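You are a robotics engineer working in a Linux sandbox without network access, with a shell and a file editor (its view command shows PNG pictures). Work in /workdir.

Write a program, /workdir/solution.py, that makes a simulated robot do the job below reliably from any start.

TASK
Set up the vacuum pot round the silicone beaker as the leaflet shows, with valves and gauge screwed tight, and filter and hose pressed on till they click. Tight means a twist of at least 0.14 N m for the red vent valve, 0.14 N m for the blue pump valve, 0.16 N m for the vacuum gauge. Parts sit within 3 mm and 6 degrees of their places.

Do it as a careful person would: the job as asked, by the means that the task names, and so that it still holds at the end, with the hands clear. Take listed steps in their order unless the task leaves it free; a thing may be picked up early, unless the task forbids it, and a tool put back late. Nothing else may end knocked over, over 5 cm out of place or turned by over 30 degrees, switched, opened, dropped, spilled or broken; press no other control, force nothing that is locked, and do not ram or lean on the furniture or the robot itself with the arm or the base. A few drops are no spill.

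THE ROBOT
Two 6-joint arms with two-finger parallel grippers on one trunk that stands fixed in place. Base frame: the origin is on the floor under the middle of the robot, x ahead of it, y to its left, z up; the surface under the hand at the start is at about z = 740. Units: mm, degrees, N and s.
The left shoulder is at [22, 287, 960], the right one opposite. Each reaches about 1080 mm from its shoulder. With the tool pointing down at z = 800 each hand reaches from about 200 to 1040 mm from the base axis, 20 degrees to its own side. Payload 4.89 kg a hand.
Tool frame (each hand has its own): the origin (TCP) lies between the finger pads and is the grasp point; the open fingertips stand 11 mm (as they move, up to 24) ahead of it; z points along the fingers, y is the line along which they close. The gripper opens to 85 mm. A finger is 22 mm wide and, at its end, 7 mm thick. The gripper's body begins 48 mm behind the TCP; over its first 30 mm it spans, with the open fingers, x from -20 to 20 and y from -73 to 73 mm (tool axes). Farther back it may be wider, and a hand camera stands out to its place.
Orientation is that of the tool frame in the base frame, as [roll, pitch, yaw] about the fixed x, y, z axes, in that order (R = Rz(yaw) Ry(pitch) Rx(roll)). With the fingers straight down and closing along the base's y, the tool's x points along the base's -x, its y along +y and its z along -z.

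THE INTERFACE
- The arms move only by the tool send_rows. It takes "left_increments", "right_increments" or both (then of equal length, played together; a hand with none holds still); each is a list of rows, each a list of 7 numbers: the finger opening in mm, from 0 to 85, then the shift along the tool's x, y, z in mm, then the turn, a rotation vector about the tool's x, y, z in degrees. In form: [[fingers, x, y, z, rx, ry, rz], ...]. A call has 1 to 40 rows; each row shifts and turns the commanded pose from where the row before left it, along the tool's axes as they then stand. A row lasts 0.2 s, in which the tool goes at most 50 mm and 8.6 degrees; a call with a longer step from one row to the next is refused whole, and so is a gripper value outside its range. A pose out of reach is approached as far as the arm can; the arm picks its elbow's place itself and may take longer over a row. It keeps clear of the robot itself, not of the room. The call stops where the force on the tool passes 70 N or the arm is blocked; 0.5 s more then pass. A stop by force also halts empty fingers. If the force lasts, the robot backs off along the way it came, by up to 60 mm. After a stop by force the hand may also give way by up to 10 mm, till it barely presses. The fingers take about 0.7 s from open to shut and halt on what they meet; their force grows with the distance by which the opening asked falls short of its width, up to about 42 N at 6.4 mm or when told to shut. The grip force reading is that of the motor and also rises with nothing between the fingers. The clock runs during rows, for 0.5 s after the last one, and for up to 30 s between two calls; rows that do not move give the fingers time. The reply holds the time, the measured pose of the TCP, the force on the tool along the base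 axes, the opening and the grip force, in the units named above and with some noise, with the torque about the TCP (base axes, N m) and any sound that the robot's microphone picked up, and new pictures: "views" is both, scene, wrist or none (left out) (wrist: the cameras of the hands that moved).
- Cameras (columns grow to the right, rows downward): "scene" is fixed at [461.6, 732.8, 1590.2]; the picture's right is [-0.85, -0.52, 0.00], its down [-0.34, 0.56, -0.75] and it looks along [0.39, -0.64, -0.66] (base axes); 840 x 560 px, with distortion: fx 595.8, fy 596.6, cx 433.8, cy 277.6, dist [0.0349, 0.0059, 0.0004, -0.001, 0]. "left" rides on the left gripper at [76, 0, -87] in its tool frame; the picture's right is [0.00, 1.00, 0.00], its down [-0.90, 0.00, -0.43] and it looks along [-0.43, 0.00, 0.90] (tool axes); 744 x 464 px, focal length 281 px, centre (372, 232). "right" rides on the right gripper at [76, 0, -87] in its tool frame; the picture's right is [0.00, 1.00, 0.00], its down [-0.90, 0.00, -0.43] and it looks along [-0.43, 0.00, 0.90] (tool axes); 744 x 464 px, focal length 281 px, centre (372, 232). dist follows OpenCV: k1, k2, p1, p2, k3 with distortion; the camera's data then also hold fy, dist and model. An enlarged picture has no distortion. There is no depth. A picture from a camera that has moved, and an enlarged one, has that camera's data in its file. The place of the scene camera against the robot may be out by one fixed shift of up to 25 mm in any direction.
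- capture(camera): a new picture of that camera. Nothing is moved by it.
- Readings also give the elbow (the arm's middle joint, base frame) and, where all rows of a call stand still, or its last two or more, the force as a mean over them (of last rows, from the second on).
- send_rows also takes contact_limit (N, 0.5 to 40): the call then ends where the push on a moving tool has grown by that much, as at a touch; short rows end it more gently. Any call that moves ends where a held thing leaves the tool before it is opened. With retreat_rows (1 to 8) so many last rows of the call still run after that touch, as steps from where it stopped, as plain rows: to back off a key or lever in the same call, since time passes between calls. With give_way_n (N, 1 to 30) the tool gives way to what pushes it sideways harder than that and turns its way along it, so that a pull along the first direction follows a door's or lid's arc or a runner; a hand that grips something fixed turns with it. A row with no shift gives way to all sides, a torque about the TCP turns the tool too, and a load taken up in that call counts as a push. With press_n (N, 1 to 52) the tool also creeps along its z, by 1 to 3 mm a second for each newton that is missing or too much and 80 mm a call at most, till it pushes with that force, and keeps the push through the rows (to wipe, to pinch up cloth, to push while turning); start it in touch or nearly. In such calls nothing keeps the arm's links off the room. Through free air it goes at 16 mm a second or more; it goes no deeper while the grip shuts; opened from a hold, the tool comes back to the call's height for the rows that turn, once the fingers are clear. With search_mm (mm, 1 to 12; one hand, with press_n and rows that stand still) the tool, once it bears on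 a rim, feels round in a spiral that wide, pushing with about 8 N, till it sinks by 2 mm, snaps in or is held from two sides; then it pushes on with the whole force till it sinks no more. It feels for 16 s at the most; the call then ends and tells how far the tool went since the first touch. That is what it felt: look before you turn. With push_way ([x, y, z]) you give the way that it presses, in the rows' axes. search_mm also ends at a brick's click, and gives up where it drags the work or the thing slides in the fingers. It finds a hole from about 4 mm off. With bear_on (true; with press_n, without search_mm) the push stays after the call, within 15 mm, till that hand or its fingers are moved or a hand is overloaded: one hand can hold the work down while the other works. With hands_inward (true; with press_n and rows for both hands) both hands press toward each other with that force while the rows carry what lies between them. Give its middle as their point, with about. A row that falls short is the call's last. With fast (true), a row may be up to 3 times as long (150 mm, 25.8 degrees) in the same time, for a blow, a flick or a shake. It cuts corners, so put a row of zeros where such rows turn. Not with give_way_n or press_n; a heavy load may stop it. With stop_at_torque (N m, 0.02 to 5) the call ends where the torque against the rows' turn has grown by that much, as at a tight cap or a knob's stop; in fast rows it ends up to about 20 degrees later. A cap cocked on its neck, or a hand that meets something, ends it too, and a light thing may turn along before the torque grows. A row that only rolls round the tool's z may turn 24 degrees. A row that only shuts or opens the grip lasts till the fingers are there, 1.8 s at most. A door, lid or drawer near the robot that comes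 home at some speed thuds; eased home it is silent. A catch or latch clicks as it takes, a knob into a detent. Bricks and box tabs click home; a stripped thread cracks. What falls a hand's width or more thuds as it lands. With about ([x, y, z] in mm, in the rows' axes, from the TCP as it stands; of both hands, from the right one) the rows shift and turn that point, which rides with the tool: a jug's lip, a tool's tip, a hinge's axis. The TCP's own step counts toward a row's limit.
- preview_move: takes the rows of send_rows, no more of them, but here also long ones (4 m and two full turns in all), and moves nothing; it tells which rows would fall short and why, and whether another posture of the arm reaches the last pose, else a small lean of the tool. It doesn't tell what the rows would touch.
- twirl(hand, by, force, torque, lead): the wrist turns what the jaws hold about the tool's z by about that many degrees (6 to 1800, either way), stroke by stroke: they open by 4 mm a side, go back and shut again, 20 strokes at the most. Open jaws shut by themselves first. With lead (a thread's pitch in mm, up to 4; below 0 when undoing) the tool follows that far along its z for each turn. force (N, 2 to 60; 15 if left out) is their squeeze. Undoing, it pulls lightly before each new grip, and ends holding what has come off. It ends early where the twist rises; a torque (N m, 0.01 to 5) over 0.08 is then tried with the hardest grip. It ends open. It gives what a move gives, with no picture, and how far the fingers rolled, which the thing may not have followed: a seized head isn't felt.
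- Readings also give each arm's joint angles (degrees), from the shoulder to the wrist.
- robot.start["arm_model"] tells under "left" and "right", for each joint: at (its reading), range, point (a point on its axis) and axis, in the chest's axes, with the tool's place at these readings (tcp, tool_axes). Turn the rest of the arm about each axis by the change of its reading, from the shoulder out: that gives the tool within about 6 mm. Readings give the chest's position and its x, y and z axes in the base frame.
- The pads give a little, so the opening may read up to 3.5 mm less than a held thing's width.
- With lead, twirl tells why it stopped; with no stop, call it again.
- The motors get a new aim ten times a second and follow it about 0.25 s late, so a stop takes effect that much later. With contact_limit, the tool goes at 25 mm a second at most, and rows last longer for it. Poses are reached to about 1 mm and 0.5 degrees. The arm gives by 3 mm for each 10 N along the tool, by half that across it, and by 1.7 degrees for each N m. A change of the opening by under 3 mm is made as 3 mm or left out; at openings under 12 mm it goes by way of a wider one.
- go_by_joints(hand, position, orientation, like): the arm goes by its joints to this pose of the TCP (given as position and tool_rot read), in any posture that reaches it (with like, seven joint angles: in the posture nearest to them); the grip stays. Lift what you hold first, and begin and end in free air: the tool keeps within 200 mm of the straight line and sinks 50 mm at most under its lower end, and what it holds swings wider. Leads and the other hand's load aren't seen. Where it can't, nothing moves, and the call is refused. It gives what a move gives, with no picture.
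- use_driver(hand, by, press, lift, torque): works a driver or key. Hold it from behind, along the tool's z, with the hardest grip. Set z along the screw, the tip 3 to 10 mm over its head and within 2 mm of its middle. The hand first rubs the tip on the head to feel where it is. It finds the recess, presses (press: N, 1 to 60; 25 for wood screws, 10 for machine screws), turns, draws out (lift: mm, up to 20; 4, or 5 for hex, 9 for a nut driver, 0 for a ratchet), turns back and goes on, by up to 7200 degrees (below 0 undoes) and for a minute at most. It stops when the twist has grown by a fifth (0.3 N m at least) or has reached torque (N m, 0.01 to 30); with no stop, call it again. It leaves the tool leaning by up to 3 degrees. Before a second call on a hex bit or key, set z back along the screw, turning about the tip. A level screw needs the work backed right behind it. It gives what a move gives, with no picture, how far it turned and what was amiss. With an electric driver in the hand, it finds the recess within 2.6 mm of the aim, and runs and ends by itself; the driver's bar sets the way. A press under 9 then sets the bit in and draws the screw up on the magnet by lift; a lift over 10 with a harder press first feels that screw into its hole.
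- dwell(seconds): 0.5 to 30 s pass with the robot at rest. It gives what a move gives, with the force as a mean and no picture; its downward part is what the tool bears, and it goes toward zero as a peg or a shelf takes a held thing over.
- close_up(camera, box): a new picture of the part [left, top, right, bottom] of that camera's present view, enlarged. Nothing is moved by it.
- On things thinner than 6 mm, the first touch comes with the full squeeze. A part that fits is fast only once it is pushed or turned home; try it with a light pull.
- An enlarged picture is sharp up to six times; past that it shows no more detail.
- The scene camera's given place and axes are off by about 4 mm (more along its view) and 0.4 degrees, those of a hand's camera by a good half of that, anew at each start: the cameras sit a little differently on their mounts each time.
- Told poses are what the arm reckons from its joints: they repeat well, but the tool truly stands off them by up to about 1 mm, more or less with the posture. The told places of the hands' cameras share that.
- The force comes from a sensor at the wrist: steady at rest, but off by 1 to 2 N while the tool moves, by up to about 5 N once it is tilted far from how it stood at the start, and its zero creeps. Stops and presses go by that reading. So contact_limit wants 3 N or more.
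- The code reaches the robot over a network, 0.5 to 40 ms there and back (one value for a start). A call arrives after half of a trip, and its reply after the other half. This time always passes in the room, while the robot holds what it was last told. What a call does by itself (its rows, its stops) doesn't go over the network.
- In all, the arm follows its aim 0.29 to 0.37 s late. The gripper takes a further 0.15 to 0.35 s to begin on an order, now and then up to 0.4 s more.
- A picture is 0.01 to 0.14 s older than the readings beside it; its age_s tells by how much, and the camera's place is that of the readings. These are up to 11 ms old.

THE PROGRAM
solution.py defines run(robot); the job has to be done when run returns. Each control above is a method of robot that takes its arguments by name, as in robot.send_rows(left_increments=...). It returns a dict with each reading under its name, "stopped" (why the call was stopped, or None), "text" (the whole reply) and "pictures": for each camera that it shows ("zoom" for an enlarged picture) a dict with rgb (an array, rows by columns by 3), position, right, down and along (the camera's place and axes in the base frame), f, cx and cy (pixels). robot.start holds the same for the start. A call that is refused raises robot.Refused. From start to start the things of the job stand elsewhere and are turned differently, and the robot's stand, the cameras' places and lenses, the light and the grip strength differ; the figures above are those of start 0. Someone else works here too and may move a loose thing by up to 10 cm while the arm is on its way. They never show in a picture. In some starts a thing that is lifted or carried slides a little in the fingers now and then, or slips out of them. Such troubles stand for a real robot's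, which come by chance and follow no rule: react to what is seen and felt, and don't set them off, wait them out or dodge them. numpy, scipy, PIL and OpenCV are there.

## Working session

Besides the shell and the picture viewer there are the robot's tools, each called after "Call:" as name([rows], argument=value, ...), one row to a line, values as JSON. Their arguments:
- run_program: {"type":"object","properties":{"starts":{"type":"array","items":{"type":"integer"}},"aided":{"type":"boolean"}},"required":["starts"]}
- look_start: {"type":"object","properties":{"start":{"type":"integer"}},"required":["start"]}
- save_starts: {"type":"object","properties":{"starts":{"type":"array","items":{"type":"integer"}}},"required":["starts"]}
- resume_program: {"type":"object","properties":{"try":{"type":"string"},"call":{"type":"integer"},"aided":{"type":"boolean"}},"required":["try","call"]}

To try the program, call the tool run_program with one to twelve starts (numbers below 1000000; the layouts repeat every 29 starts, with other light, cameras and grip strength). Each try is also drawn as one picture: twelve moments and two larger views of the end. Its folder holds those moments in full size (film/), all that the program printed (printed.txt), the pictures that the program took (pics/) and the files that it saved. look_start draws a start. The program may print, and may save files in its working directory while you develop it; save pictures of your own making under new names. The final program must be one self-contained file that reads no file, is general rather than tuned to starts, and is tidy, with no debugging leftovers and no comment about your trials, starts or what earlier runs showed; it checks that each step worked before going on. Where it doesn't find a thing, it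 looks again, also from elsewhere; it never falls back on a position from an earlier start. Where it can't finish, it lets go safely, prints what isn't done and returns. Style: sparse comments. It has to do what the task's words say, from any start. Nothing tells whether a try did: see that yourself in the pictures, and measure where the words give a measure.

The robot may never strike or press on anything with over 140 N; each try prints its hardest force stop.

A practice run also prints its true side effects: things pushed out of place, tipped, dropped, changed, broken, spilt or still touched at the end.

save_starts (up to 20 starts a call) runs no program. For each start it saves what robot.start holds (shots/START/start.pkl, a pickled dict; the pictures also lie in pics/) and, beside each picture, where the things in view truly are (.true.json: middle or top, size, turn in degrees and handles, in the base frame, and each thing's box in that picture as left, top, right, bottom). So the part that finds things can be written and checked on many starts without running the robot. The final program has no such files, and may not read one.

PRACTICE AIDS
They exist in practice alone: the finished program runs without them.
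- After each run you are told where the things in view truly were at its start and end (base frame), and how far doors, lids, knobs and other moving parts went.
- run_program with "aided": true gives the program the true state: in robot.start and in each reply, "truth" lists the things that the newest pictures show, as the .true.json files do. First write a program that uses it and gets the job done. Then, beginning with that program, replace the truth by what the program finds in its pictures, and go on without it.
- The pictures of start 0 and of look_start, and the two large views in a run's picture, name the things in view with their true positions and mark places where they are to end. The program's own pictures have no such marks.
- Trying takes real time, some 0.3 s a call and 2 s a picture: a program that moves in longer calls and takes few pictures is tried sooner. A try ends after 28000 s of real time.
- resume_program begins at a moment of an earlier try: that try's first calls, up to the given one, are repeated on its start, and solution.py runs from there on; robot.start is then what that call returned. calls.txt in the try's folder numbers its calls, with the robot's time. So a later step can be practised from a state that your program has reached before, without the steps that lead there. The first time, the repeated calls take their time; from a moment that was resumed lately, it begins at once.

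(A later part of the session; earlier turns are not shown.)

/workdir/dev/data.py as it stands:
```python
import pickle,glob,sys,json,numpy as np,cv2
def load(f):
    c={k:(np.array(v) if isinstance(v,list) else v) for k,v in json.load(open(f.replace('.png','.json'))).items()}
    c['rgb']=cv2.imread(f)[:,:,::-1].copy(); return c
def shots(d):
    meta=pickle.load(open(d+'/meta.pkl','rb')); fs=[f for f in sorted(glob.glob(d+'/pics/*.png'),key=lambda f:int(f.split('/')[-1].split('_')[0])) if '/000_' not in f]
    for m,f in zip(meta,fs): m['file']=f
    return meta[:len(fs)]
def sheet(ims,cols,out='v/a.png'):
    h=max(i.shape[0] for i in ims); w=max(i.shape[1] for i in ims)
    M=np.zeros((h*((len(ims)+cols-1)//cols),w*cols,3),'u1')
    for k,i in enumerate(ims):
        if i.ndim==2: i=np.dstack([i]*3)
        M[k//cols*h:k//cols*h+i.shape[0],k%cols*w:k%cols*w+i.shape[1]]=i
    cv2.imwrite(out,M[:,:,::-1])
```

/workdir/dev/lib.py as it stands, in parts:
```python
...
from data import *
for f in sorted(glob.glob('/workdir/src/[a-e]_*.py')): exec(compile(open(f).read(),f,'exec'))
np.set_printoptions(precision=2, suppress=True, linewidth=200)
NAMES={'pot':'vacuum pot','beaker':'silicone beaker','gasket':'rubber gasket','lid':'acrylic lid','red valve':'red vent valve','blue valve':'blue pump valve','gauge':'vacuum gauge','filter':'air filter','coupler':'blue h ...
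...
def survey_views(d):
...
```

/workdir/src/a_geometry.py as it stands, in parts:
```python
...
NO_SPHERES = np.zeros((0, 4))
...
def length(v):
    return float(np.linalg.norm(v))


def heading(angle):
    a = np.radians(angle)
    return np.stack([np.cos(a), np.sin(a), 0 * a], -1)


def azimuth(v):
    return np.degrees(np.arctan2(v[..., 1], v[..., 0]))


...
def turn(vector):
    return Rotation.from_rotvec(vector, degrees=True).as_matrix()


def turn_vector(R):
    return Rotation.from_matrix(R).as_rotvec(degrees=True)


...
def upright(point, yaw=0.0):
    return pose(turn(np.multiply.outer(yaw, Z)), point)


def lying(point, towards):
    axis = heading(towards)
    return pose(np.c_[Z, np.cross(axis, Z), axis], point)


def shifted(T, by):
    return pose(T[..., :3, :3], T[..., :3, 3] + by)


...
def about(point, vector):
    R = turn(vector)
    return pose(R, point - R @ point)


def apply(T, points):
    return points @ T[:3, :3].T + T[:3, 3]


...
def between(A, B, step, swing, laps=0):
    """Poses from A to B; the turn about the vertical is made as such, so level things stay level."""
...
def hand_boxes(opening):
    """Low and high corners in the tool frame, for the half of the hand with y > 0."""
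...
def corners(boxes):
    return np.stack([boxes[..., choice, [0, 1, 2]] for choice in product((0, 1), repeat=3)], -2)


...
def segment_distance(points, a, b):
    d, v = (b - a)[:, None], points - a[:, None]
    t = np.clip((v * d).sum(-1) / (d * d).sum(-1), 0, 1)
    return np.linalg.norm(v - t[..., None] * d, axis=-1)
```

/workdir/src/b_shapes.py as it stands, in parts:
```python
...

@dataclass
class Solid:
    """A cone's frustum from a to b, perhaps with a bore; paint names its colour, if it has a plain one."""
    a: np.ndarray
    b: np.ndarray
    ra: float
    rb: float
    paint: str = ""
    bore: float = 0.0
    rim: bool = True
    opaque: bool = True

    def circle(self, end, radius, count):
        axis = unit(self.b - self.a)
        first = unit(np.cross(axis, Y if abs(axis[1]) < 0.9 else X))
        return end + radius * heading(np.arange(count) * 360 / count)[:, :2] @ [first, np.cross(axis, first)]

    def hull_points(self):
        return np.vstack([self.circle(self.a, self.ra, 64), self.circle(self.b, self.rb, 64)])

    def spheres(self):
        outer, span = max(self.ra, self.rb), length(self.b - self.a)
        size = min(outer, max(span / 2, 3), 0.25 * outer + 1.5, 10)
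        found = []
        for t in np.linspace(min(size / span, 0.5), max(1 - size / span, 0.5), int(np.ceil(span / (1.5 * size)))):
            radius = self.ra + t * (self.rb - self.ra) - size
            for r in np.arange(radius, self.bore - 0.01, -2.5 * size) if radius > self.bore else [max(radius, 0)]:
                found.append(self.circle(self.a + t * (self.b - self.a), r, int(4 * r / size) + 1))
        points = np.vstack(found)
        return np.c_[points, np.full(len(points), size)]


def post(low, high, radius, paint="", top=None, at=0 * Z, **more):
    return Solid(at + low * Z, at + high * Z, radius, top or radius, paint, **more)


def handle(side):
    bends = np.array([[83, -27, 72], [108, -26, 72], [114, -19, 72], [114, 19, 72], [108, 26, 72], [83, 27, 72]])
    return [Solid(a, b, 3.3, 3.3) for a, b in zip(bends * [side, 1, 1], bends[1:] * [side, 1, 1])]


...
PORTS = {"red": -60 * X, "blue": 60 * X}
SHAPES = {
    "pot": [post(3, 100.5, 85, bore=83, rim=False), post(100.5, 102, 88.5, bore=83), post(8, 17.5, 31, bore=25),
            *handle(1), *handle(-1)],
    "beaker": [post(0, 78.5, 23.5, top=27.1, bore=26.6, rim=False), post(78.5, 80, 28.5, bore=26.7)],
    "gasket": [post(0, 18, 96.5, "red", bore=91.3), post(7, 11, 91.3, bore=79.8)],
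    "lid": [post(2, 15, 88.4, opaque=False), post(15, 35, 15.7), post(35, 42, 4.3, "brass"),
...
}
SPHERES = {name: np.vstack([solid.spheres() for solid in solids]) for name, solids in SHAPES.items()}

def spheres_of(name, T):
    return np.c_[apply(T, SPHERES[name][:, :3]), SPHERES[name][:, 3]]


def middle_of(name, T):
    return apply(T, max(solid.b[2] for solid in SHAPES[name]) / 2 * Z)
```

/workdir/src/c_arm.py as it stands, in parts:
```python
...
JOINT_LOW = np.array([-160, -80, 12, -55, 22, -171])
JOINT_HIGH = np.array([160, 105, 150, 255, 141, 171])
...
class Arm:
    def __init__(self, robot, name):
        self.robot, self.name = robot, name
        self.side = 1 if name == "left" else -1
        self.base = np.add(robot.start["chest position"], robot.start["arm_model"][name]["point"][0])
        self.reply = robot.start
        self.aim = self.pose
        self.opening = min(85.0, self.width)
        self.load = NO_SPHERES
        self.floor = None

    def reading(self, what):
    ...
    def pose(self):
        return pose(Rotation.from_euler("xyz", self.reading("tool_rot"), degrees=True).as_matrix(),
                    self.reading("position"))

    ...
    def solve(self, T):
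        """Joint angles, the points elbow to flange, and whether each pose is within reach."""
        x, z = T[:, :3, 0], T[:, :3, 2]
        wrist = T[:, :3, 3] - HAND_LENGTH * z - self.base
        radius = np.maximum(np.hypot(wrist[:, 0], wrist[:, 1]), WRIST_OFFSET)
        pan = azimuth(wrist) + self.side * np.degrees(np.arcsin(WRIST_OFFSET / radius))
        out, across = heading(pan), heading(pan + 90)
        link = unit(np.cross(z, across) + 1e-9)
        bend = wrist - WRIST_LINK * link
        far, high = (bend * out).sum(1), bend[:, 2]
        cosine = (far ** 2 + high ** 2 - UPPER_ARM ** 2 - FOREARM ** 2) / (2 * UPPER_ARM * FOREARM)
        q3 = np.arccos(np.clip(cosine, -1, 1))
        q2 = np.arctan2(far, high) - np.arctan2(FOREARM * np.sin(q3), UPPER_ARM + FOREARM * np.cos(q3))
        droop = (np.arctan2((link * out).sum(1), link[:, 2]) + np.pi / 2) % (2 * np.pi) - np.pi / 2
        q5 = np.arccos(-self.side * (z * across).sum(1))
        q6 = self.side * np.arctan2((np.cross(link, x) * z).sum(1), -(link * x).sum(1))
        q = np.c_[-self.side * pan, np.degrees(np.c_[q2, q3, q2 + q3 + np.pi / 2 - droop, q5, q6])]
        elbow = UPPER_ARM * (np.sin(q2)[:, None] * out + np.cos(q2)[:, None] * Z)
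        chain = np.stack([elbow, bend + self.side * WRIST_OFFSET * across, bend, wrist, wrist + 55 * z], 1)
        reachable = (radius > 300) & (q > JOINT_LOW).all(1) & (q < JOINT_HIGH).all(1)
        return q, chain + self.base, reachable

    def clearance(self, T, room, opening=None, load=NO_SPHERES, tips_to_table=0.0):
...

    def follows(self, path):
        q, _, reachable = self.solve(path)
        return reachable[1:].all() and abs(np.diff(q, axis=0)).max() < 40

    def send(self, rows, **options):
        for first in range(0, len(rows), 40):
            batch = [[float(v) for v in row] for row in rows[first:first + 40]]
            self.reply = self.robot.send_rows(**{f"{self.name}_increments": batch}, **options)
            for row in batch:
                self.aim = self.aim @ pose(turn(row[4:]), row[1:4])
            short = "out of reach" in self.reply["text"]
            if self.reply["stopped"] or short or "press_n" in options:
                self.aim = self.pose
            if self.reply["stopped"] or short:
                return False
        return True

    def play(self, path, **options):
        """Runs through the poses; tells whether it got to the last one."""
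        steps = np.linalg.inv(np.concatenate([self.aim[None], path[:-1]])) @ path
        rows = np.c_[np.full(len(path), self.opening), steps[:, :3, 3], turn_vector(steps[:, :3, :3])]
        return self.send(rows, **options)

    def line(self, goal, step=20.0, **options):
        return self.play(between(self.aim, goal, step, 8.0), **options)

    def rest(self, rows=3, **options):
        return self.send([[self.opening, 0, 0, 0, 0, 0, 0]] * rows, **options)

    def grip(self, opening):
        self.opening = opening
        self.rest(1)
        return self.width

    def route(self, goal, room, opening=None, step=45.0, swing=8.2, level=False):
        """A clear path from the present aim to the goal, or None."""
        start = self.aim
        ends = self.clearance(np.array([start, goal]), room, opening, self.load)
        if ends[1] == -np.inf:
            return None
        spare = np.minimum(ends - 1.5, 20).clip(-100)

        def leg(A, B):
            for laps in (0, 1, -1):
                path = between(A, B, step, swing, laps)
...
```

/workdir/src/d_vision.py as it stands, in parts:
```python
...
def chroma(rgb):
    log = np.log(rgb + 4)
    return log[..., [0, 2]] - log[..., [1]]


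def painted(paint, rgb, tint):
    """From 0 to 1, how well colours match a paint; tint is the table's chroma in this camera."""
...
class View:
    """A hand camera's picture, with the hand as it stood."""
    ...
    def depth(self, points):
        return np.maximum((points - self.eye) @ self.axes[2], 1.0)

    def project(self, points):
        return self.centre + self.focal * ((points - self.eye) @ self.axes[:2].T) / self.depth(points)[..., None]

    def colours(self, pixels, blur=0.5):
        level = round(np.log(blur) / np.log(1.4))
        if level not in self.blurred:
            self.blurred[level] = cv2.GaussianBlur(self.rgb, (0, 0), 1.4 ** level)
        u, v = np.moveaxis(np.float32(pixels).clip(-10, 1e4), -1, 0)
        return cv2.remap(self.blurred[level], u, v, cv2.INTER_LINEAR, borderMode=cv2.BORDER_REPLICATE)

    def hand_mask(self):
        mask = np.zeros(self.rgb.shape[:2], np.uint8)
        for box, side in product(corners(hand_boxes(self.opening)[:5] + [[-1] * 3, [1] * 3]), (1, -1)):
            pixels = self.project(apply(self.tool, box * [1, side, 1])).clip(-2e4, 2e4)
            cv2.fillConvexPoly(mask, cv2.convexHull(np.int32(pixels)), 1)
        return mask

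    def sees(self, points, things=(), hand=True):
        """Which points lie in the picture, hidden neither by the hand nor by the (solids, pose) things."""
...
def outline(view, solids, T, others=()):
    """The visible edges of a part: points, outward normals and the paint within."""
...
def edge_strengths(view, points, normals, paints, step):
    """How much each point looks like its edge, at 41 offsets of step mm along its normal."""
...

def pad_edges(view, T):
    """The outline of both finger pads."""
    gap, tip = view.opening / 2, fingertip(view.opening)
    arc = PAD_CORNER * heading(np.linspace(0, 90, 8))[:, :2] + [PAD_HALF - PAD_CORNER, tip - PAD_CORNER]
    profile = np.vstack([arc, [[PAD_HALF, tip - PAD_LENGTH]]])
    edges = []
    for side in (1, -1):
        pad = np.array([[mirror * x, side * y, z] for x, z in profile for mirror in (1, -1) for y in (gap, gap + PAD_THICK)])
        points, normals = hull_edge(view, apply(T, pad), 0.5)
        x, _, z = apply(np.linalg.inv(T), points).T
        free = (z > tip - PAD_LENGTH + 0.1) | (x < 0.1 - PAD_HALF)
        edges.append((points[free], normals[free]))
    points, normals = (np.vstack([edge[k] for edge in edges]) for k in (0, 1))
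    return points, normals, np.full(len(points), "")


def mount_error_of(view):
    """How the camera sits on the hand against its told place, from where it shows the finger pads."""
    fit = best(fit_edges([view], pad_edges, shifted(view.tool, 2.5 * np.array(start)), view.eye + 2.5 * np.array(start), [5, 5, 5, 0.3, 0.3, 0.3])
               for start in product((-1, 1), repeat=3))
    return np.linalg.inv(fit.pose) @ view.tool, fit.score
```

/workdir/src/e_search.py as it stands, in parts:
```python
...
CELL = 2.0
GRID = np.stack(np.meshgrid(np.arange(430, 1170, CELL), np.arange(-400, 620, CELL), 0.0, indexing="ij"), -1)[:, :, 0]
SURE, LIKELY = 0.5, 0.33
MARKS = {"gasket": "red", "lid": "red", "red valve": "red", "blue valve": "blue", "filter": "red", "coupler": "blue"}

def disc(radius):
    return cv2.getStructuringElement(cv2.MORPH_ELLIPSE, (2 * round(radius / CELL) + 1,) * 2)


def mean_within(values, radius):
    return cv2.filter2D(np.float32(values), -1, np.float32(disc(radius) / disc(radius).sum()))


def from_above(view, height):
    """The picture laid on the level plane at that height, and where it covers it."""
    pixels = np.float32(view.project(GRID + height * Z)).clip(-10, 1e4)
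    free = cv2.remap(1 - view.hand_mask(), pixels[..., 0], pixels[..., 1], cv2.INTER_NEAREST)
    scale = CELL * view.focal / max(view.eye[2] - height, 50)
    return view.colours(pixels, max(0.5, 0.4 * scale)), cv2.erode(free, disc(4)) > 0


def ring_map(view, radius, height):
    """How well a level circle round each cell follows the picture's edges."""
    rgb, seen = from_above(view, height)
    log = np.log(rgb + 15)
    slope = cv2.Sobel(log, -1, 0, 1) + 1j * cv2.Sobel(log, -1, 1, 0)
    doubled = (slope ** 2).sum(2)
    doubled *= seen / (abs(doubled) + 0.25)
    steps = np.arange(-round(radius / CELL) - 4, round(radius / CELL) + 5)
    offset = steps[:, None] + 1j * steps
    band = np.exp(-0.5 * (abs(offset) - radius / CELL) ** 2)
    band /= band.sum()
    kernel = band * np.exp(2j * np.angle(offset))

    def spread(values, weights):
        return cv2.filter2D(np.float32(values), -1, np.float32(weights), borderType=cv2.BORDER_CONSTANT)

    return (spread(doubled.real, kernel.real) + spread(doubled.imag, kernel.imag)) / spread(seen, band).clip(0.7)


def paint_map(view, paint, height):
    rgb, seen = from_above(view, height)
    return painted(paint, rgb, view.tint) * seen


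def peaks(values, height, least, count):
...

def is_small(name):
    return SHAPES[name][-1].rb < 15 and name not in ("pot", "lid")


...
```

View /workdir/v/a.png

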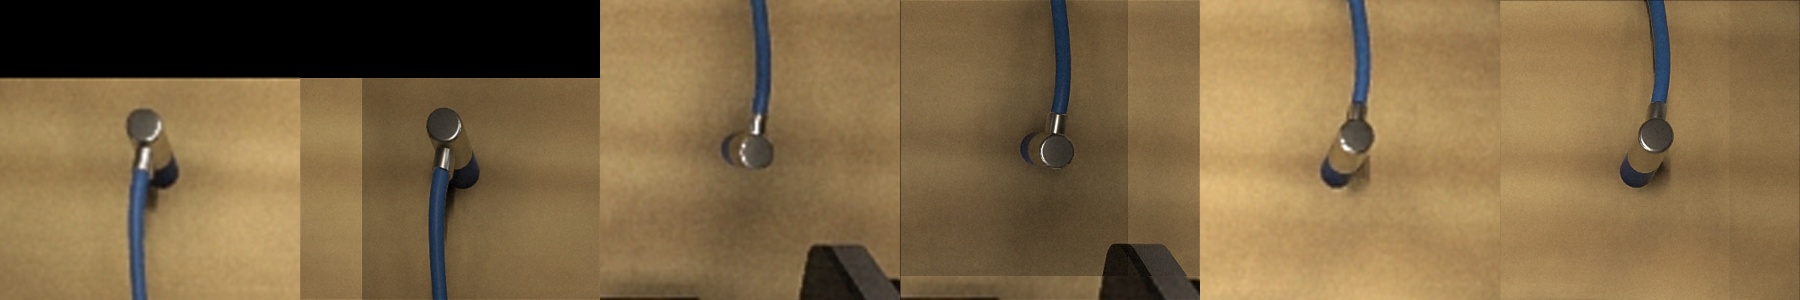

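```bash
cd /workdir; grep -l stop_at_torque dev/e*.py; cat dev/e8.py | head -40; echo ------; cat dev/e14.py | head -30; tail -12 runs/019_start0/printed.txt | cut -c1-330; python - <<'E'
import pickle
S=[pickle.load(open(f'/workdir/shots/{k}/start.pkl','rb')) for k in range(29)]
print({tuple(sorted(s['pictures'][n])) for s in S for n in('left','right')}); print({(round(s['pictures'][n]['f']),s['pictures'][n]['cx'],s['pictures'][n]['rgb'].shape) for s in S for n in('left','right')}); print(S[0].keys())
E
```

```text
def run(robot):
    L=Arm(robot,'left'); R=Arm(robot,'right')
    P=np.array([787,30.,0]); port=P+60*az(-92)
    R.w=42; D=down(0)
    R.go(D,port+[-30,-20,1100]); R.go(D,port+[0,0,1085]); R.go(D,port+[0,0,1046],step=15); R.tw('blue pump','lid','gasket')
    R.twirl(by=360,force=15,lead=2); R.tw('blue pump','lid','gasket'); R.zoom(port+[0,0,1015],30)
    R.twirl(by=360,force=15,lead=2); R.tw('blue pump','lid','gasket'); R.zoom(port+[0,0,1015],30)
    R.twirl(by=900,force=15,lead=2,torque=0.18); R.tw('blue pump','lid','gasket','pot'); R.zoom(port+[0,0,1015],30)
    print(R.r['text'])
------
def run(robot):
    R=Arm(robot,'right'); R.grip(36)
    R.send([[36,0,0,0,0,0,-20]]*6); R.grip(0); show(R)
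    for i in range(22):
        R.send([[0,0,0,0,0,0,3]]+[[0,0,0,0,0,0,0]]*2); show(R,3*i+3)
        if i%2==1: tw(R,'lid','blue pump','gasket','vacuum pot')
    R.grip(42); tw(R,'lid','blue pump','gasket','pot')
right 63 at [ 784.1  -31.1 1042.1] err [-1.8 -0.7 -0.3] F [-6.  -1.5 -0.4] Tq [0.   0.07 0.36] w 26.3 41.6 t 251.4 []
right 66 at [ 784.1  -30.5 1042.1] err [-1.8 -0.1 -0.3] F [-6.1 -2.1 -0.1] Tq [-0.06  0.12  0.47] w 26.3 41.4 t 252.7 []
   truth vacuum pot [788.0, 30.0, 929.0] -93.0 0 [878.0, 980.0]
   truth rubber gasket [790.0, 29.0, 982.0] -93.0 0 [973.0, 991.0]
   truth acrylic lid [791.0, 30.0, 1005.0] -97.0 0 [984.0, 1027.0]
   truth blue pump valve [784.0, -29.0, 1029.0] -155.0 0 [1002.0, 1055.0]
   truth vacuum pot leaflet [1143.0, 238.0, 1010.0] -90.0 0 [878.0, 1143.0]
   truth vacuum pot [788.0, 30.0, 929.0] -93.0 0 [878.0, 980.0]
   truth rubber gasket [790.0, 29.0, 982.0] -93.0 0 [973.0, 991.0]
   truth acrylic lid [791.0, 30.0, 1005.0] -97.0 0 [984.0, 1027.0]
   truth blue pump valve [784.0, -29.0, 1029.0] -155.0 0 [1002.0, 1055.0]
   truth vacuum pot leaflet [1143.0, 238.0, 1010.0] -90.0 0 [878.0, 1143.0]
{('age_s', 'along', 'cx', 'cy', 'down', 'f', 'position', 'rgb', 'right')}
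{(281, 372.0, (464, 744, 3))}
dict_keys(['stopped', 'text', 'clock', 'left_position', 'left_tool_rot', 'left_wrist_force', 'left_wrist_torque', 'left_gripper_width', 'left_grasp_force', 'left_joint angles', 'left_elbow', 'right_position', 'right_tool_rot', 'right_wrist_force', 'right_wrist_torque', 'right_gripper_width', 'right_grasp_force', 'right_joint angles', 'right_elbow', 'chest position', 'chest axes', 'pictures', 'arm_model'])
```

```bash
cd /workdir; cat dev/e9.py | head -30; echo ----; cat dev/e10.py | head -24;  echo ----; head -20 runs/010_start0/printed.txt | cut -c1-260; grep -rh "heard\|left the tool" runs/*/printed.txt | cut -c1-400 | head -5
```

```text
def run(robot):
    L=Arm(robot,'left'); R=Arm(robot,'right')
    P=np.array([787,30.,0]); port=P+60*az(-92)
    R.w=36
    R.send([[36,0,0,0,0,0,-23.75]]*8); R.show('back'); R.grip(0)
    R.send([[0,0,0,1.4/360*20,0,0,20]]*14); R.show('turn'); R.tw('blue pump','lid','gasket')
    for i in range(16):
        R.send([[0,0,0,1.4/360*4,0,0,4]]); R.show(f'turn {280+4*i+4}')
        if abs(R.r['right_wrist_torque'][2])>0.1: R.tw('blue pump','lid','gasket')
        if abs(R.r['right_wrist_torque'][2])>0.3: break
    R.grip(42); R.tw('blue pump','lid','gasket')
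    R.go(R.C[:3,:3],R.T[:3,3]+[0,0,50]); R.send([[42,0,0,0,0,0,-20]]*8)
    # coupler
    n=az(-104); base=np.array([770,-227,887.5])-n*(-0)-n*16.3+az(166)*1.2
    G=lean(-104,45); z=G[:,2]; s0=3; d=0.3
    p=base+s0*n-(tip(19)-d)*z
    R.go(down(),[760,-260,1080]); R.grip(32); R.go(G,p-80*z+[0,0,30]); R.go(G,p-20*z,step=20); R.tw('coupler'); R.zoom(base+18*n,35)
----
def run(robot):
    L=Arm(robot,'left'); R=Arm(robot,'right')
    port=np.array([785.6,-30.2,0])
    n=az(-104); base=np.array([775.6,-210.8,887.5])
    G=lean(-104,45); z=G[:,2]; R.w=32
    p=base+4.7*n+2.3*Z_-tip(19)*z
    R.go(G,p-15*z); R.go(G,p,step=5,contact_limit=5); R.tw('coupler'); R.zoom(base+18*n,30)
    R.grip(0); R.tw('coupler'); R.zoom(base+18*n,30)
    off=G.T@(base-p)
    R.go(G,p+[0,0,60],step=20); R.tw('coupler'); R.go(G,p+[0,0,200],step=30); R.tw('coupler')
    H=lean(-90,45,False); o=H@off
    R.go(H,port+[0,0,1075]-o); R.tw('coupler','block','gauge','filter'); R.zoom(port+[0,0,1070],35); R.scene(port+[0,0,1000],200)
    R.go(H,port+[0,0,1058]-o,step=8); R.tw('coupler'); R.zoom(port+[0,0,1058],30)
    for zz in np.arange(1057,1036,-1.):
        R.go(H,port+[0,0,zz]-o)
        print('   base z',(R.T[:3,3]+R.T[:3,:3]@off))
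        if R.r['right_wrist_force'][2]>40: break
    R.tw('coupler','lid','gasket','blue pump'); R.zoom(port+[0,0,1050],30)
----
== tilt 45 s 24 d 6 turn 3
right grip 42 -> 42.5 0.1 p [ 591.9 -324.2 1164.2] F [0.5, 0.2, 0.2] False t 101.3 []
right jgo at [ 584.8  -18.6 1000.6] err [-0.13 -0.03 -0.07] 0.21 F [0.0, -1.6, -2.3] Tq [-0.01, -0.15, 0.05] w 42.5 0.0 t 105.2 []
right grip 0 -> 26.6 41.0 p [611.7 -68.8 903.6] F [0.0, -0.9, -0.1] False t 109.2 []
lifted [616.0, -77.0, 971.0] 6.0 90 w 26.6 t 110.7
turned 45 [616.0, -77.0, 973.0] -62.0 45 w 26.6 t 114.6
turned 90 [617.0, -79.0, 974.0] -62.0 1 w 26.6 t 118.5
turned 0 [616.0, -76.0, 971.0] 6.0 90 w 26.6 t 125.2
right grip 42 -> 42.5 0.1 p [611.3 -68.8 904.3] F [0.0, -1.3, -1.0] False t 128.0 []
down [620.0, -74.0, 891.0] 28.0 90 w 42.5 t 128.9
== tilt 45 s 20 d 6 turn 8
right grip 42 -> 42.5 0.0 p [606.5 -59.  913.8] F [-0.1, -1.8, -1.5] False t 129.8 []
right grip 0 -> 26.6 41.6 p [617.8 -69.  903.6] F [0.1, -1.2, -1.9] False t 133.7 []
lifted [620.0, -75.0, 971.0] 28.0 90 w 26.6 t 135.2
turned 45 [621.0, -76.0, 975.0] -31.0 45 w 26.6 t 137.1
turned 90 [624.0, -80.0, 977.0] -39.0 0 w 26.6 t 139.0
turned 0 [620.0, -74.0, 971.0] 28.0 90 w 26.6 t 142.1
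right grip 42 -> 42.5 0.0 p [617.8 -69.  904.3] F [-0.1, -0.8, -0.9] False t 144.9 []
down [625.0, -72.0, 891.0] 27.0 90 w 42.5 t 145.7
== tilt 30 s 22 d 8 turn 8
left still at [ 698.4   30.9 1031.2] err [-0.6  0.9  1.2] 0.77 F [0.9, 2.0, -7.6] Tq [0.48, -0.17, 0.34] w 18.5 42.0 t 44.5 ['heard: thud, thud, thud, thud']
right grip 42 -> 42.5 0.1 p [ 773.4  -36.3 1047.4] F [-0.8, -0.7, -1.2] False t 132.9 ['heard: thud']
right go [ 628.    -87.   1063.83] err [ -0.4   -0.3  -64.93] 0.37 F [1.1, 0.6, -0.5] Tq [-0.08, 0.15, 0.0] w 0.0 30.0 True t 144.7 ['stopped in row 3 (right hand): the held thing left the tool; the commanded pose is now the measured one']
right 4 at [ 781.6  -50.9 1061.5] err [-0.  -0.   5.9] F [ 1.2  1.2 24.4] Tq [ 0.42  0.06 -0.04] w 18.9 41.9 t 272.0 ['heard: snap']
```

```bash
cd /workdir; python - <<'E'
s=open('src/d_vision.py').read()
i=s.index('@dataclass\nclass Fit'); j=s.index('def pad_edges')
s=s[:i]+'''@dataclass
class Fit:
    pose: np.ndarray
    score: float = 0.0


def best(fits):
    return max(fits, key=lambda fit: fit.score, default=Fit(np.eye(4)))


def fit_edges(views, edges_of, T, pivot, spread, frame=np.eye(3)):
    """Moves a part onto the pictures' edges; spread: its freedom along and about the frame's axes."""
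    spread = np.asarray(spread, float)
    total, rng = np.zeros(6), np.random.default_rng(0)
    pixel = min(float(view.depth(pivot)) / view.focal for view in views)

    def moved():
        return shifted(about(pivot, frame @ (total * spread)[3:]) @ T, frame @ (total * spread)[:3])

    for stage in range(5):
        centre, slopes, edges = pivot + frame @ (total * spread)[:3], [], []
        for view in views:
            points, normals, paints = edges_of(view, moved())
            if len(points):
                moves = [0 * points + axis for axis in frame.T] + [np.radians(np.cross(axis, points - centre)) for axis in frame.T]
                across = [((view.project(points + 0.1 * move) - view.project(points)) * normals).sum(1) for move in moves]
                slopes.append(10 * np.transpose(across) * spread * view.depth(points)[:, None] / view.focal)
                edges.append((view, points, normals, paints))
        if sum(map(len, slopes)) < 25:
            return Fit(T)
        slope, finest = np.vstack(slopes), max(0.1, 0.4 * pixel)
        widest = max(finest, 0.11 * abs(slope).max())
        step = (widest, np.sqrt(widest * finest), finest, finest, max(0.3, 0.6 * pixel))[stage]
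        strength = np.vstack([edge_strengths(*edge, step) for edge in edges])
        if stage == 4:
            return Fit(moved(), float(strength[:, 19:22].max(1).mean()) * min(1, len(strength) / 80))
        total += search_shift(strength, slope / step, total, rng) if stage < 2 else refine_shift(strength, slope / step, total, step)


def search_shift(strength, slope, total, rng):
    rows, change = np.arange(len(slope)), np.zeros(6)
    width = np.minimum(1.0, (10 if total.any() else 20) / (abs(slope).max(0) + 1e-9))
    for _ in range(6):
        trials = change + width * rng.standard_normal((400, 6))
        at = (trials @ slope.T + 20).clip(0, 39.999)
        low = at.astype(int)
        quality = (strength[rows, low] * (1 + low - at) + strength[rows, low + 1] * (at - low)).mean(1)
        elite = trials[np.argsort(0.01 * ((trials + total) ** 2).sum(1) - quality)[:12]]
        change, width = elite[0], 0.5 * width + 0.25 * elite.std(0)
    return change


def refine_shift(strength, slope, total, step):
    rows, change = np.arange(len(slope)), np.zeros(6)
    for window in (4.0, 3.0, 2.0, 2.0):
        pull = np.exp(-0.5 * ((np.arange(41) - 20 - (slope @ change)[:, None]) / window) ** 2)
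        peak = (strength * pull)[:, 1:-1].argmax(1) + 1
        for _ in range(2):
            peak = (peak + strength[rows[:, None], peak[:, None] + [-1, 0, 1]].argmax(1) - 1).clip(1, 39)
        before, top, after = (strength[rows, peak + k] for k in (-1, 0, 1))
        found = peak - 20 + ((after - before) / (4 * top - 2 * before - 2 * after).clip(1e-6)).clip(-1, 1)
        weight = (top * step / 0.6) ** 2 / (1 + ((found - slope @ change) / window) ** 2) ** 2
        change = np.linalg.solve((slope.T * weight) @ slope + np.eye(6), (slope.T * weight) @ found - total)
    return change


def fit_solids(views, solids, T, spread, frame=np.eye(3), others=(), pivot=None):
    pivot = apply(T, np.mean([solid.b for solid in solids], 0)) if pivot is None else pivot
    return fit_edges(views, lambda view, at: outline(view, solids, at, others), T, pivot, spread, frame)


'''+s[j:]
s+='''

class Camera:
    def __init__(self, arm):
        self.arm, self.mount_error, self.tint = arm, np.eye(4), None
        self.first = arm.robot.start["pictures"][arm.name], arm.pose

    def look(self, points=None):
        """A new picture, enlarged on these points."""
        first = View(*self.first, 0, self.mount_error, None)
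        corner, size = np.zeros(2), first.size
        if points is not None:
            pixels = first.project(apply(first.tool @ np.linalg.inv(self.arm.pose), points)).clip(0, size)
            size = size * np.clip(((np.ptp(pixels, axis=0) + 16) / size).max(), 1 / 6, 1)
            corner = ((pixels.min(0) + pixels.max(0) - size) / 2).clip(0, first.size - size)
        reply = self.arm.robot.close_up(camera=self.arm.name, box=[int(v) for v in (*corner, *(corner + size))])
        return View(reply["pictures"]["zoom"], self.arm.pose, self.arm.width, self.mount_error, self.tint)

    def calibrate(self):
        """Takes the table's tint and the camera's place on the hand; the open hand has to look down on the table."""
        self.tint = np.median(chroma(self.look().rgb[20:240, 260:500]).reshape(-1, 2), 0)
        pads = corners(hand_boxes(self.arm.width)[0] + [[-3] * 3, [3] * 3])
        view = self.look(apply(self.arm.pose, np.vstack([pads, pads * [1, -1, 1]])))
        fit = best(fit_edges([view], pad_edges, shifted(view.tool, start), view.eye + start, [5, 5, 5, 0.3, 0.3, 0.3])
                   for start in 2.5 * np.array(list(product((-1, 1), repeat=3))))
        if fit.score > 0.45:
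            self.mount_error = np.linalg.inv(fit.pose) @ view.tool @ self.mount_error
        return fit.score > 0.45
'''
i=s.index('def mount_error_of'); j=s.index('class Camera')
s=s[:i]+s[j:]
open('src/d_vision.py','w').write(s)

s=open('src/c_arm.py').read()
i=s.index('    def send(self'); j=s.index('    def route(')
s=s[:i]+'''    def send(self, rows, **options):
        rows = [[float(v) for v in row] for row in rows]
        self.reply = self.robot.send_rows(**{f"{self.name}_increments": rows}, **options)
        self.sounds += "".join(line for line in self.reply["text"].splitlines() if "heard" in line)
        return not self.reply["stopped"] and "out of reach" not in self.reply["text"]

    def play(self, path, **options):
        """Runs through the poses; tells whether it got to the last one."""
        for first in range(0, len(path), 40):
            poses = np.concatenate([self.aim[None], path[first:first + 40]])
            steps = np.linalg.inv(poses[:-1]) @ poses[1:]
            rows = np.c_[np.full(len(steps), self.opening), steps[:, :3, 3], turn_vector(steps[:, :3, :3])]
            if not self.send(rows, **options):
                passed = np.concatenate([poses[:1]] + [between(A, B, 0.2, 0.2) for A, B in zip(poses, poses[1:])])
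                misses = np.linalg.norm((passed - self.pose)[:, :3] * [40, 40, 40, 1], axis=(1, 2))
                self.aim = passed[misses.argmin()] if misses.min() < 4 else self.pose
                return False
            self.aim = poses[-1]
        return True

    def line(self, goal, step=20.0, **options):
        return self.play(between(self.aim, goal, step, 8.0), **options)

    def rest(self, rows=2):
        self.send([[self.opening, 0, 0, 0, 0, 0, 0]] * rows)

    def settle(self):
        """Comes to rest in free air and goes on from the measured pose."""
        self.rest()
        self.aim = self.pose

    def grip(self, opening):
        self.opening = opening
        self.rest(1)
        return self.width

    def spheres(self):
        chain = np.vstack([self.solve(self.aim[None])[1][0], self.aim[:3, 3]])
        points = np.vstack([np.linspace(a, b, 5) for a, b in zip(chain, chain[1:])])
        return np.c_[points, np.full(len(points), 80)]

'''+s[j:]
s=s.replace("        self.floor = None\n","        self.sounds = \"\"\n")
s=s.replace('''        return q, chain + self.base, reachable
''','''        camera = T[:, :3, :3] @ [85, 0, -108] + T[:, :3, 3] - self.base
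        reachable &= segment_distance(camera[:, None], chain[:, 0], chain[:, 1])[:, 0] > 85
        return q, chain + self.base, reachable
''')
s=s.replace('''    def follows(self''','''    def strain(self, T):
        """Grows as joints near their limits; inf out of reach."""
        q, _, reachable = self.solve(T)
        margin = np.minimum(q - JOINT_LOW, JOINT_HIGH - q)
        return np.where(reachable, ((1 - margin / 20).clip(0) ** 2).sum(1), np.inf)

    def follows(self''')
open('src/c_arm.py','w').write(s)

s=open('src/b_shapes.py').read()
i=s.index('def middle_of')
s=s[:i]+'''def height_of(name):
    return max(solid.b[2] for solid in SHAPES[name])


def radius_of(name):
    return max(solid.rb for solid in SHAPES[name])


def middle_of(name, T):
    return apply(T, height_of(name) / 2 * Z)


def points_round(name, T, margin):
    """The corners of a box round the part."""
    centres, radii = np.split(spheres_of(name, T), [3], 1)
    return corners(np.array([(centres - radii).min(0) - margin, (centres + radii).max(0) + margin]))


def stands(T):
    return T[2, 2] > 0.7
'''
s=s.replace('SPHERES = {name','LYING = ("red valve", "blue valve", "filter", "coupler")\nSPHERES = {name')
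open('src/b_shapes.py','w').write(s)

s=open('src/e_search.py').read()
i=s.index('def from_above'); j=s.index('def ring_map')
s=s[:i]+'''def from_above(view, height, mask=None):
    """The picture laid on the level plane at that height, and where the mask leaves it free."""
    pixels = np.float32(view.project(GRID + height * Z)).clip(-10, 1e4)
    free = cv2.remap(1 - (view.hand_mask() if mask is None else mask), pixels[..., 0], pixels[..., 1], cv2.INTER_NEAREST)
    scale = CELL * view.focal / max(view.eye[2] - height, 50)
    return view.colours(pixels, max(0.5, 0.4 * scale)), cv2.erode(free, disc(4)) > 0


def top_view(view, height, things):
    """Where the level at that height shows, past hand and things, and where it is bare wood."""
    mask = view.hand_mask()
    for solids, T in things:
        for solid in solids:
            cv2.fillConvexPoly(mask, cv2.convexHull(np.int32(view.project(apply(T, solid.hull_points())).clip(-2e4, 2e4))), 1)
    rgb, seen = from_above(view, height, mask)
    wood, light = seen & (painted("wood", rgb, view.tint) > 0.5), rgb.sum(2)
    return seen, wood & (light > 0.2 * np.median(light[wood]) if wood.any() else False)


'''+s[j:]
i=s.index('def is_small')
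s=s[:i]+'''def patches(view, paint, radius, height, allowed):
    paint = paint_map(view, paint, height)
    return peaks((mean_within(paint, 0.85 * radius) - mean_within(paint, 2.2 * radius)) * allowed, height, 0.35, 5)


def guesses_of(view, name, level, allowed):
    """Groups of poses, one for each place where the part may rest on that level."""
    if name == "lid":
        for red, blue in product(*(patches(view, paint, 15, level + 18, allowed) for paint in PORTS)):
            if abs(length(blue - red) - 120) < 12:
                yield [upright((red + blue) / 2 - 18 * Z, azimuth(blue - red))]
        return
    if name in LYING:
        body = next(solid for solid in SHAPES[name] if solid.paint == MARKS[name])
        for point in patches(view, body.paint, body.rb, level + radius_of(name), allowed):
            yield [lying(point - (body.a[2] + body.b[2]) / 2 * heading(towards), towards) @ upright(0 * Z, roll)
                   for towards in range(0, 360, 15) for roll in ((90, -90) if name == "coupler" else (0,))]
    widest = max(SHAPES[name], key=lambda solid: solid.rb)
    values = ring_map(view, (widest.rb + (widest.bore or widest.rb)) / 2, level + widest.b[2]) * allowed
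    if name in MARKS:
        values *= cv2.dilate(mean_within(paint_map(view, MARKS[name], level + widest.b[2]), 4), disc(min(widest.rb + 16, 100)))
    yaws = {"pot": range(0, 180, 4), "coupler": range(0, 360, 20)}.get(name, [0])
    for point in peaks(values, level + widest.b[2], 0.25 if name in LYING else 0.45, 3):
        yield [upright(point - widest.b[2] * Z, yaw) for yaw in yaws]


def fit_resting(views, name, T, others=(), shift=4.0, rise=0.5):
    """Fits a part that rests on a level top."""
    if stands(T):
        spread, frame = [shift, shift, rise, 0, 0, {"pot": 3, "lid": 3, "coupler": 10}.get(name, 0)], np.eye(3)
    else:
        spread, frame = [shift, shift, rise, 12 if name == "coupler" else 0, 1, 8], turn(azimuth(T[:3, 2]) * Z)
    return fit_solids(views, SHAPES[name], T, spread, frame, others, middle_of(name, T))


def best_guess(view, name, guesses, others=()):
    def rough(T):
        points, normals, paints = outline(view, SHAPES[name], T)
        return edge_strengths(view, points, normals, paints, 1.2)[:, 19:22].max(1).mean() if len(points) > 30 else 0

    return best(fit_resting([view], name, T, others) for T in sorted(guesses, key=rough)[-3:])


def table_height(camera, view):
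    """From the size in which the gasket shows; None if it doesn't."""
    found = [(ring_map(view, 96, height) + ring_map(view, 80, height), height) for height in range(780, 1000, 12)]
    values, height = max(found, key=lambda each: each[0].max())
    for point in peaks(values, height - 9, 0.5, 1):
        fit = fit_resting([camera.look(points_round("gasket", upright(point), 15))], "gasket", upright(point), rise=15)
        if fit.score > SURE:
            return fit.pose[2, 3]
    return None


def clutter_of(views, table, things, behind):
    """Spheres for the tall and for the low things that are no parts, and a map of the bare table."""
    nearest, busy = np.full(GRID.shape[:2], np.inf), np.zeros(GRID.shape[:2], np.uint8)
    for view in views:
        seen, wood = top_view(view, table, things)
        distance = np.where(seen, np.linalg.norm((GRID - view.eye)[..., :2], axis=2), np.inf)
        busy, nearest = np.where(distance < nearest, ~wood, busy), np.minimum(distance, nearest)
    busy = cv2.morphologyEx(np.uint8(busy), cv2.MORPH_OPEN, disc(2))
    large = cv2.morphologyEx(cv2.morphologyEx(busy, cv2.MORPH_CLOSE, disc(6)), cv2.MORPH_OPEN, disc(36))
    tall = [NO_SPHERES]
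    for setback, heights in ((24, (20, 60, 110)), (60, (160, 205, 250))):
        inner = cv2.erode(large, disc(setback))
        for contour in cv2.findContours(inner, cv2.RETR_LIST, cv2.CHAIN_APPROX_NONE)[0]:
            points = GRID[contour[::12, 0, 1], contour[::12, 0, 0]]
            tall += [[[x, y, table + height, 26]] for x, y, _ in points if x > behind for height in heights]
    low = GRID[::2, ::2][(busy > cv2.dilate(large, disc(8)))[::2, ::2]]
    return np.vstack(tall), np.c_[low + (table + 8) * Z, np.full(len(low), 3)], (busy == 0) & (nearest < np.inf)
'''
s=s.replace("SURE, LIKELY = 0.5, 0.33","SURE, LIKELY = 0.45, 0.33").replace('"lid": "red", ','')
open('src/e_search.py','w').write(s)

s=open('dev/lib.py').read()
s=s.replace("src/[a-e]_*.py","src/[a-h]_*.py")
s+='''
def mount_error_of(view):
    fit = best(fit_edges([view], pad_edges, shifted(view.tool, start), view.eye + start, [5, 5, 5, 0.3, 0.3, 0.3]) for start in 2.5 * np.array(list(product((-1, 1), repeat=3))))
    return np.linalg.inv(fit.pose) @ view.tool, fit.score
class FakeCam:
    def __init__(s,v): s.v=v; s.n=0
    def look(s,points=None):
        if points is None: return s.v
        s.n+=1; v=s.v; k=744/232; p=(v.project(points)+.5).clip(0,[744,464]); x0,y0=((p.min(0)-8).clip(0)*k).astype(int); x1,y1=((p.max(0)+8)*k).astype(int)
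        c=dict(v.pic); c.update(rgb=v.big[y0:y1,x0:x1],f=c['f']*k,cx=c['cx']*k-x0,cy=c['cy']*k-y0); return View(c,*v.args)
'''
open('dev/lib.py','w').write(s)
E
cat > src/f_scene.py <<'E'


# ---------------------------------------------------------------- what is known of the table

class Scene:
    def __init__(self):
        self.table = None
        self.poses, self.scores = {}, {}
        self.built = ["pot"]
        self.tall, self.low, self.bare = NO_SPHERES, NO_SPHERES, None

    def things(self, without=(), least=0.0):
        return [(SHAPES[name], T) for name, T in self.poses.items() if name not in without and self.scores[name] >= least]

    def spheres(self, without=()):
        return np.vstack([self.tall] + [spheres_of(name, T) for name, T in self.poses.items() if name not in without])

    def note(self, name, fit):
        """Takes a new pose; what is built goes along with the pot."""
        if name == "pot" and name in self.poses:
            self.shift_built(fit.pose @ np.linalg.inv(self.poses[name]))
        self.poses[name], self.scores[name] = fit.pose, fit.score

    def shift_built(self, change):
        for name in self.built:
            self.poses[name] = change @ self.poses[name]

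    def search(self, camera, view, names, level):
        """Looks closely at each likely place in the view, for those of the parts that aren't surely known."""
        seen, wood = top_view(view, level, [])
        open_ground = mean_within(wood, 50) > 0.3 * mean_within(seen, 50) if level == self.table else True
        for name in names:
            if self.scores.get(name, 0) >= SURE:
                continue
            others = self.things([name], SURE)
            filled = [([replace(solid, bore=solid.bore * (solid.bore > 75 > solid.b[2]), opaque=True) for solid in solids], T)
                      for solids, T in others if level == self.table]
            for guesses in guesses_of(view, name, level, open_ground if radius_of(name) < 50 else True):
                centre = np.mean([middle_of(name, T) for T in guesses], 0)
                if view.sees(np.array([[*centre[:2], level + 9]]), filled, hand=False)[0] or name == "gasket":
                    around = np.vstack([points_round(name, T, 8) for T in guesses])
                    fit = best_guess(camera.look(around), name, guesses, others)
                    if fit.score > max(LIKELY, self.scores.get(name, 0)):
                        self.poses[name], self.scores[name] = fit.pose, fit.score
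                    if fit.score >= SURE:
                        break
E
cat > dev/t_det.py <<'E'
from lib import *
ims=[]
for d in sys.argv[2:]:
    V,T=survey_views(glob.glob('runs/0[23]?_start'+d)[0]); t0=time.time(); S=Scene(); nz=0; hs=[]
    for k,v in V.items():
        cam=FakeCam(v)
        if k[0]=='L': hs.append(table_height(cam,v))
        if S.table is None: S.table=hs[-1]
        if S.table: S.search(cam,v,list(SHAPES),S.table)
        nz+=cam.n
    print(d,round(time.time()-t0),nz,[h and round(h,1) for h in hs],' '.join(f"{n}:{S.scores[n]*100:.0f}/{length((middle_of(n,S.poses[n])-T[NAMES[n]]['centre'])[:2]):.1f}" if n in S.poses else n+':NONE' for n in SHAPES),flush=True)
    tall,low,bare=clutter_of(V.values(),S.table,S.things(),S.poses['pot'][0,3]); print('   ',len(tall),len(low))
    im=np.dstack([bare*np.uint8(150)]*3)
    for sp,col in ((S.spheres(),(0,160,255)),(low,(255,255,0)),(tall,(255,0,0))):
        for x,y,z,r in sp: cv2.circle(im,(int((y+400)/2),int((x-430)/2)),int(r/2),col,1)
    ims.append(im[::-1,::-1])
sheet(ims,3,sys.argv[1])
E
(python dev/t_det.py v/a.png 58 59 60 61 62 63 > /tmp/o1 &  python dev/t_det.py v/b.png 64 65 66 67 68 69 > /tmp/o2; wait); cat /tmp/o1 /tmp/o2
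```

```text
58 22 29 [None, np.float64(879.0)] pot:61/1.2 beaker:73/2.6 gasket:58/1.2 lid:45/2.8 red valve:77/1.6 blue valve:55/3.9 gauge:59/1.3 filter:50/1.5 coupler:62/5.3
    303 1248
59 23 35 [np.float64(879.1), np.float64(878.3)] pot:65/1.4 beaker:63/1.2 gasket:46/0.6 lid:59/2.2 red valve:49/1.0 blue valve:49/2.1 gauge:71/0.8 filter:83/1.6 coupler:56/6.7
    387 973
60 30 39 [np.float64(876.0), np.float64(876.3)] pot:63/1.2 beaker:58/1.4 gasket:48/1.0 lid:60/0.6 red valve:76/0.5 blue valve:61/0.9 gauge:54/1.0 filter:84/1.5 coupler:63/5.5
    261 912
61 25 38 [None, np.float64(879.6)] pot:60/1.3 beaker:61/2.5 gasket:57/1.5 lid:67/1.1 red valve:70/1.9 blue valve:67/2.6 gauge:59/2.6 filter:54/2.5 coupler:65/6.3
    261 1034
62 25 42 [None, np.float64(879.6)] pot:63/0.4 beaker:69/0.6 gasket:51/1.1 lid:NONE red valve:73/1.2 blue valve:59/2.5 gauge:71/1.4 filter:82/0.6 coupler:63/4.9
    414 1255
63 20 24 [None, np.float64(874.3)] pot:63/1.8 beaker:60/1.9 gasket:45/0.5 lid:NONE red valve:79/0.9 blue valve:71/1.3 gauge:66/3.4 filter:82/2.7 coupler:62/4.8
    375 1668
64 25 38 [np.float64(876.9), np.float64(878.1)] pot:63/1.0 beaker:46/431.3 gasket:48/1.1 lid:NONE red valve:71/1.0 blue valve:66/1.7 gauge:51/0.7 filter:80/0.8 coupler:64/4.6
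    414 1574
65 26 37 [np.float64(878.1), np.float64(879.0)] pot:59/0.9 beaker:60/1.1 gasket:47/1.1 lid:61/1.3 red valve:74/1.1 blue valve:47/1.9 gauge:72/2.1 filter:76/0.5 coupler:64/4.3
    357 1306
66 20 26 [None, np.float64(877.0)] pot:59/1.4 beaker:68/0.8 gasket:54/1.0 lid:51/0.7 red valve:68/0.9 blue valve:71/0.8 gauge:50/1.4 filter:67/1.7 coupler:47/5.9
    258 1028
67 29 35 [np.float64(878.1), np.float64(879.4)] pot:64/1.2 beaker:46/535.2 gasket:47/0.9 lid:55/2.4 red valve:71/1.1 blue valve:65/2.5 gauge:59/1.7 filter:66/2.1 coupler:66/6.3
    237 1381
68 21 25 [None, np.float64(878.8)] pot:67/0.7 beaker:70/2.3 gasket:52/0.8 lid:NONE red valve:63/2.2 blue valve:48/1.7 gauge:61/1.3 filter:60/1.3 coupler:69/6.7
    336 1464
69 23 27 [np.float64(877.7), np.float64(879.1)] pot:62/1.3 beaker:63/0.5 gasket:49/1.8 lid:59/1.5 red valve:52/0.9 blue valve:46/1.3 gauge:69/1.1 filter:75/1.3 coupler:52/6.1
    360 1796
```

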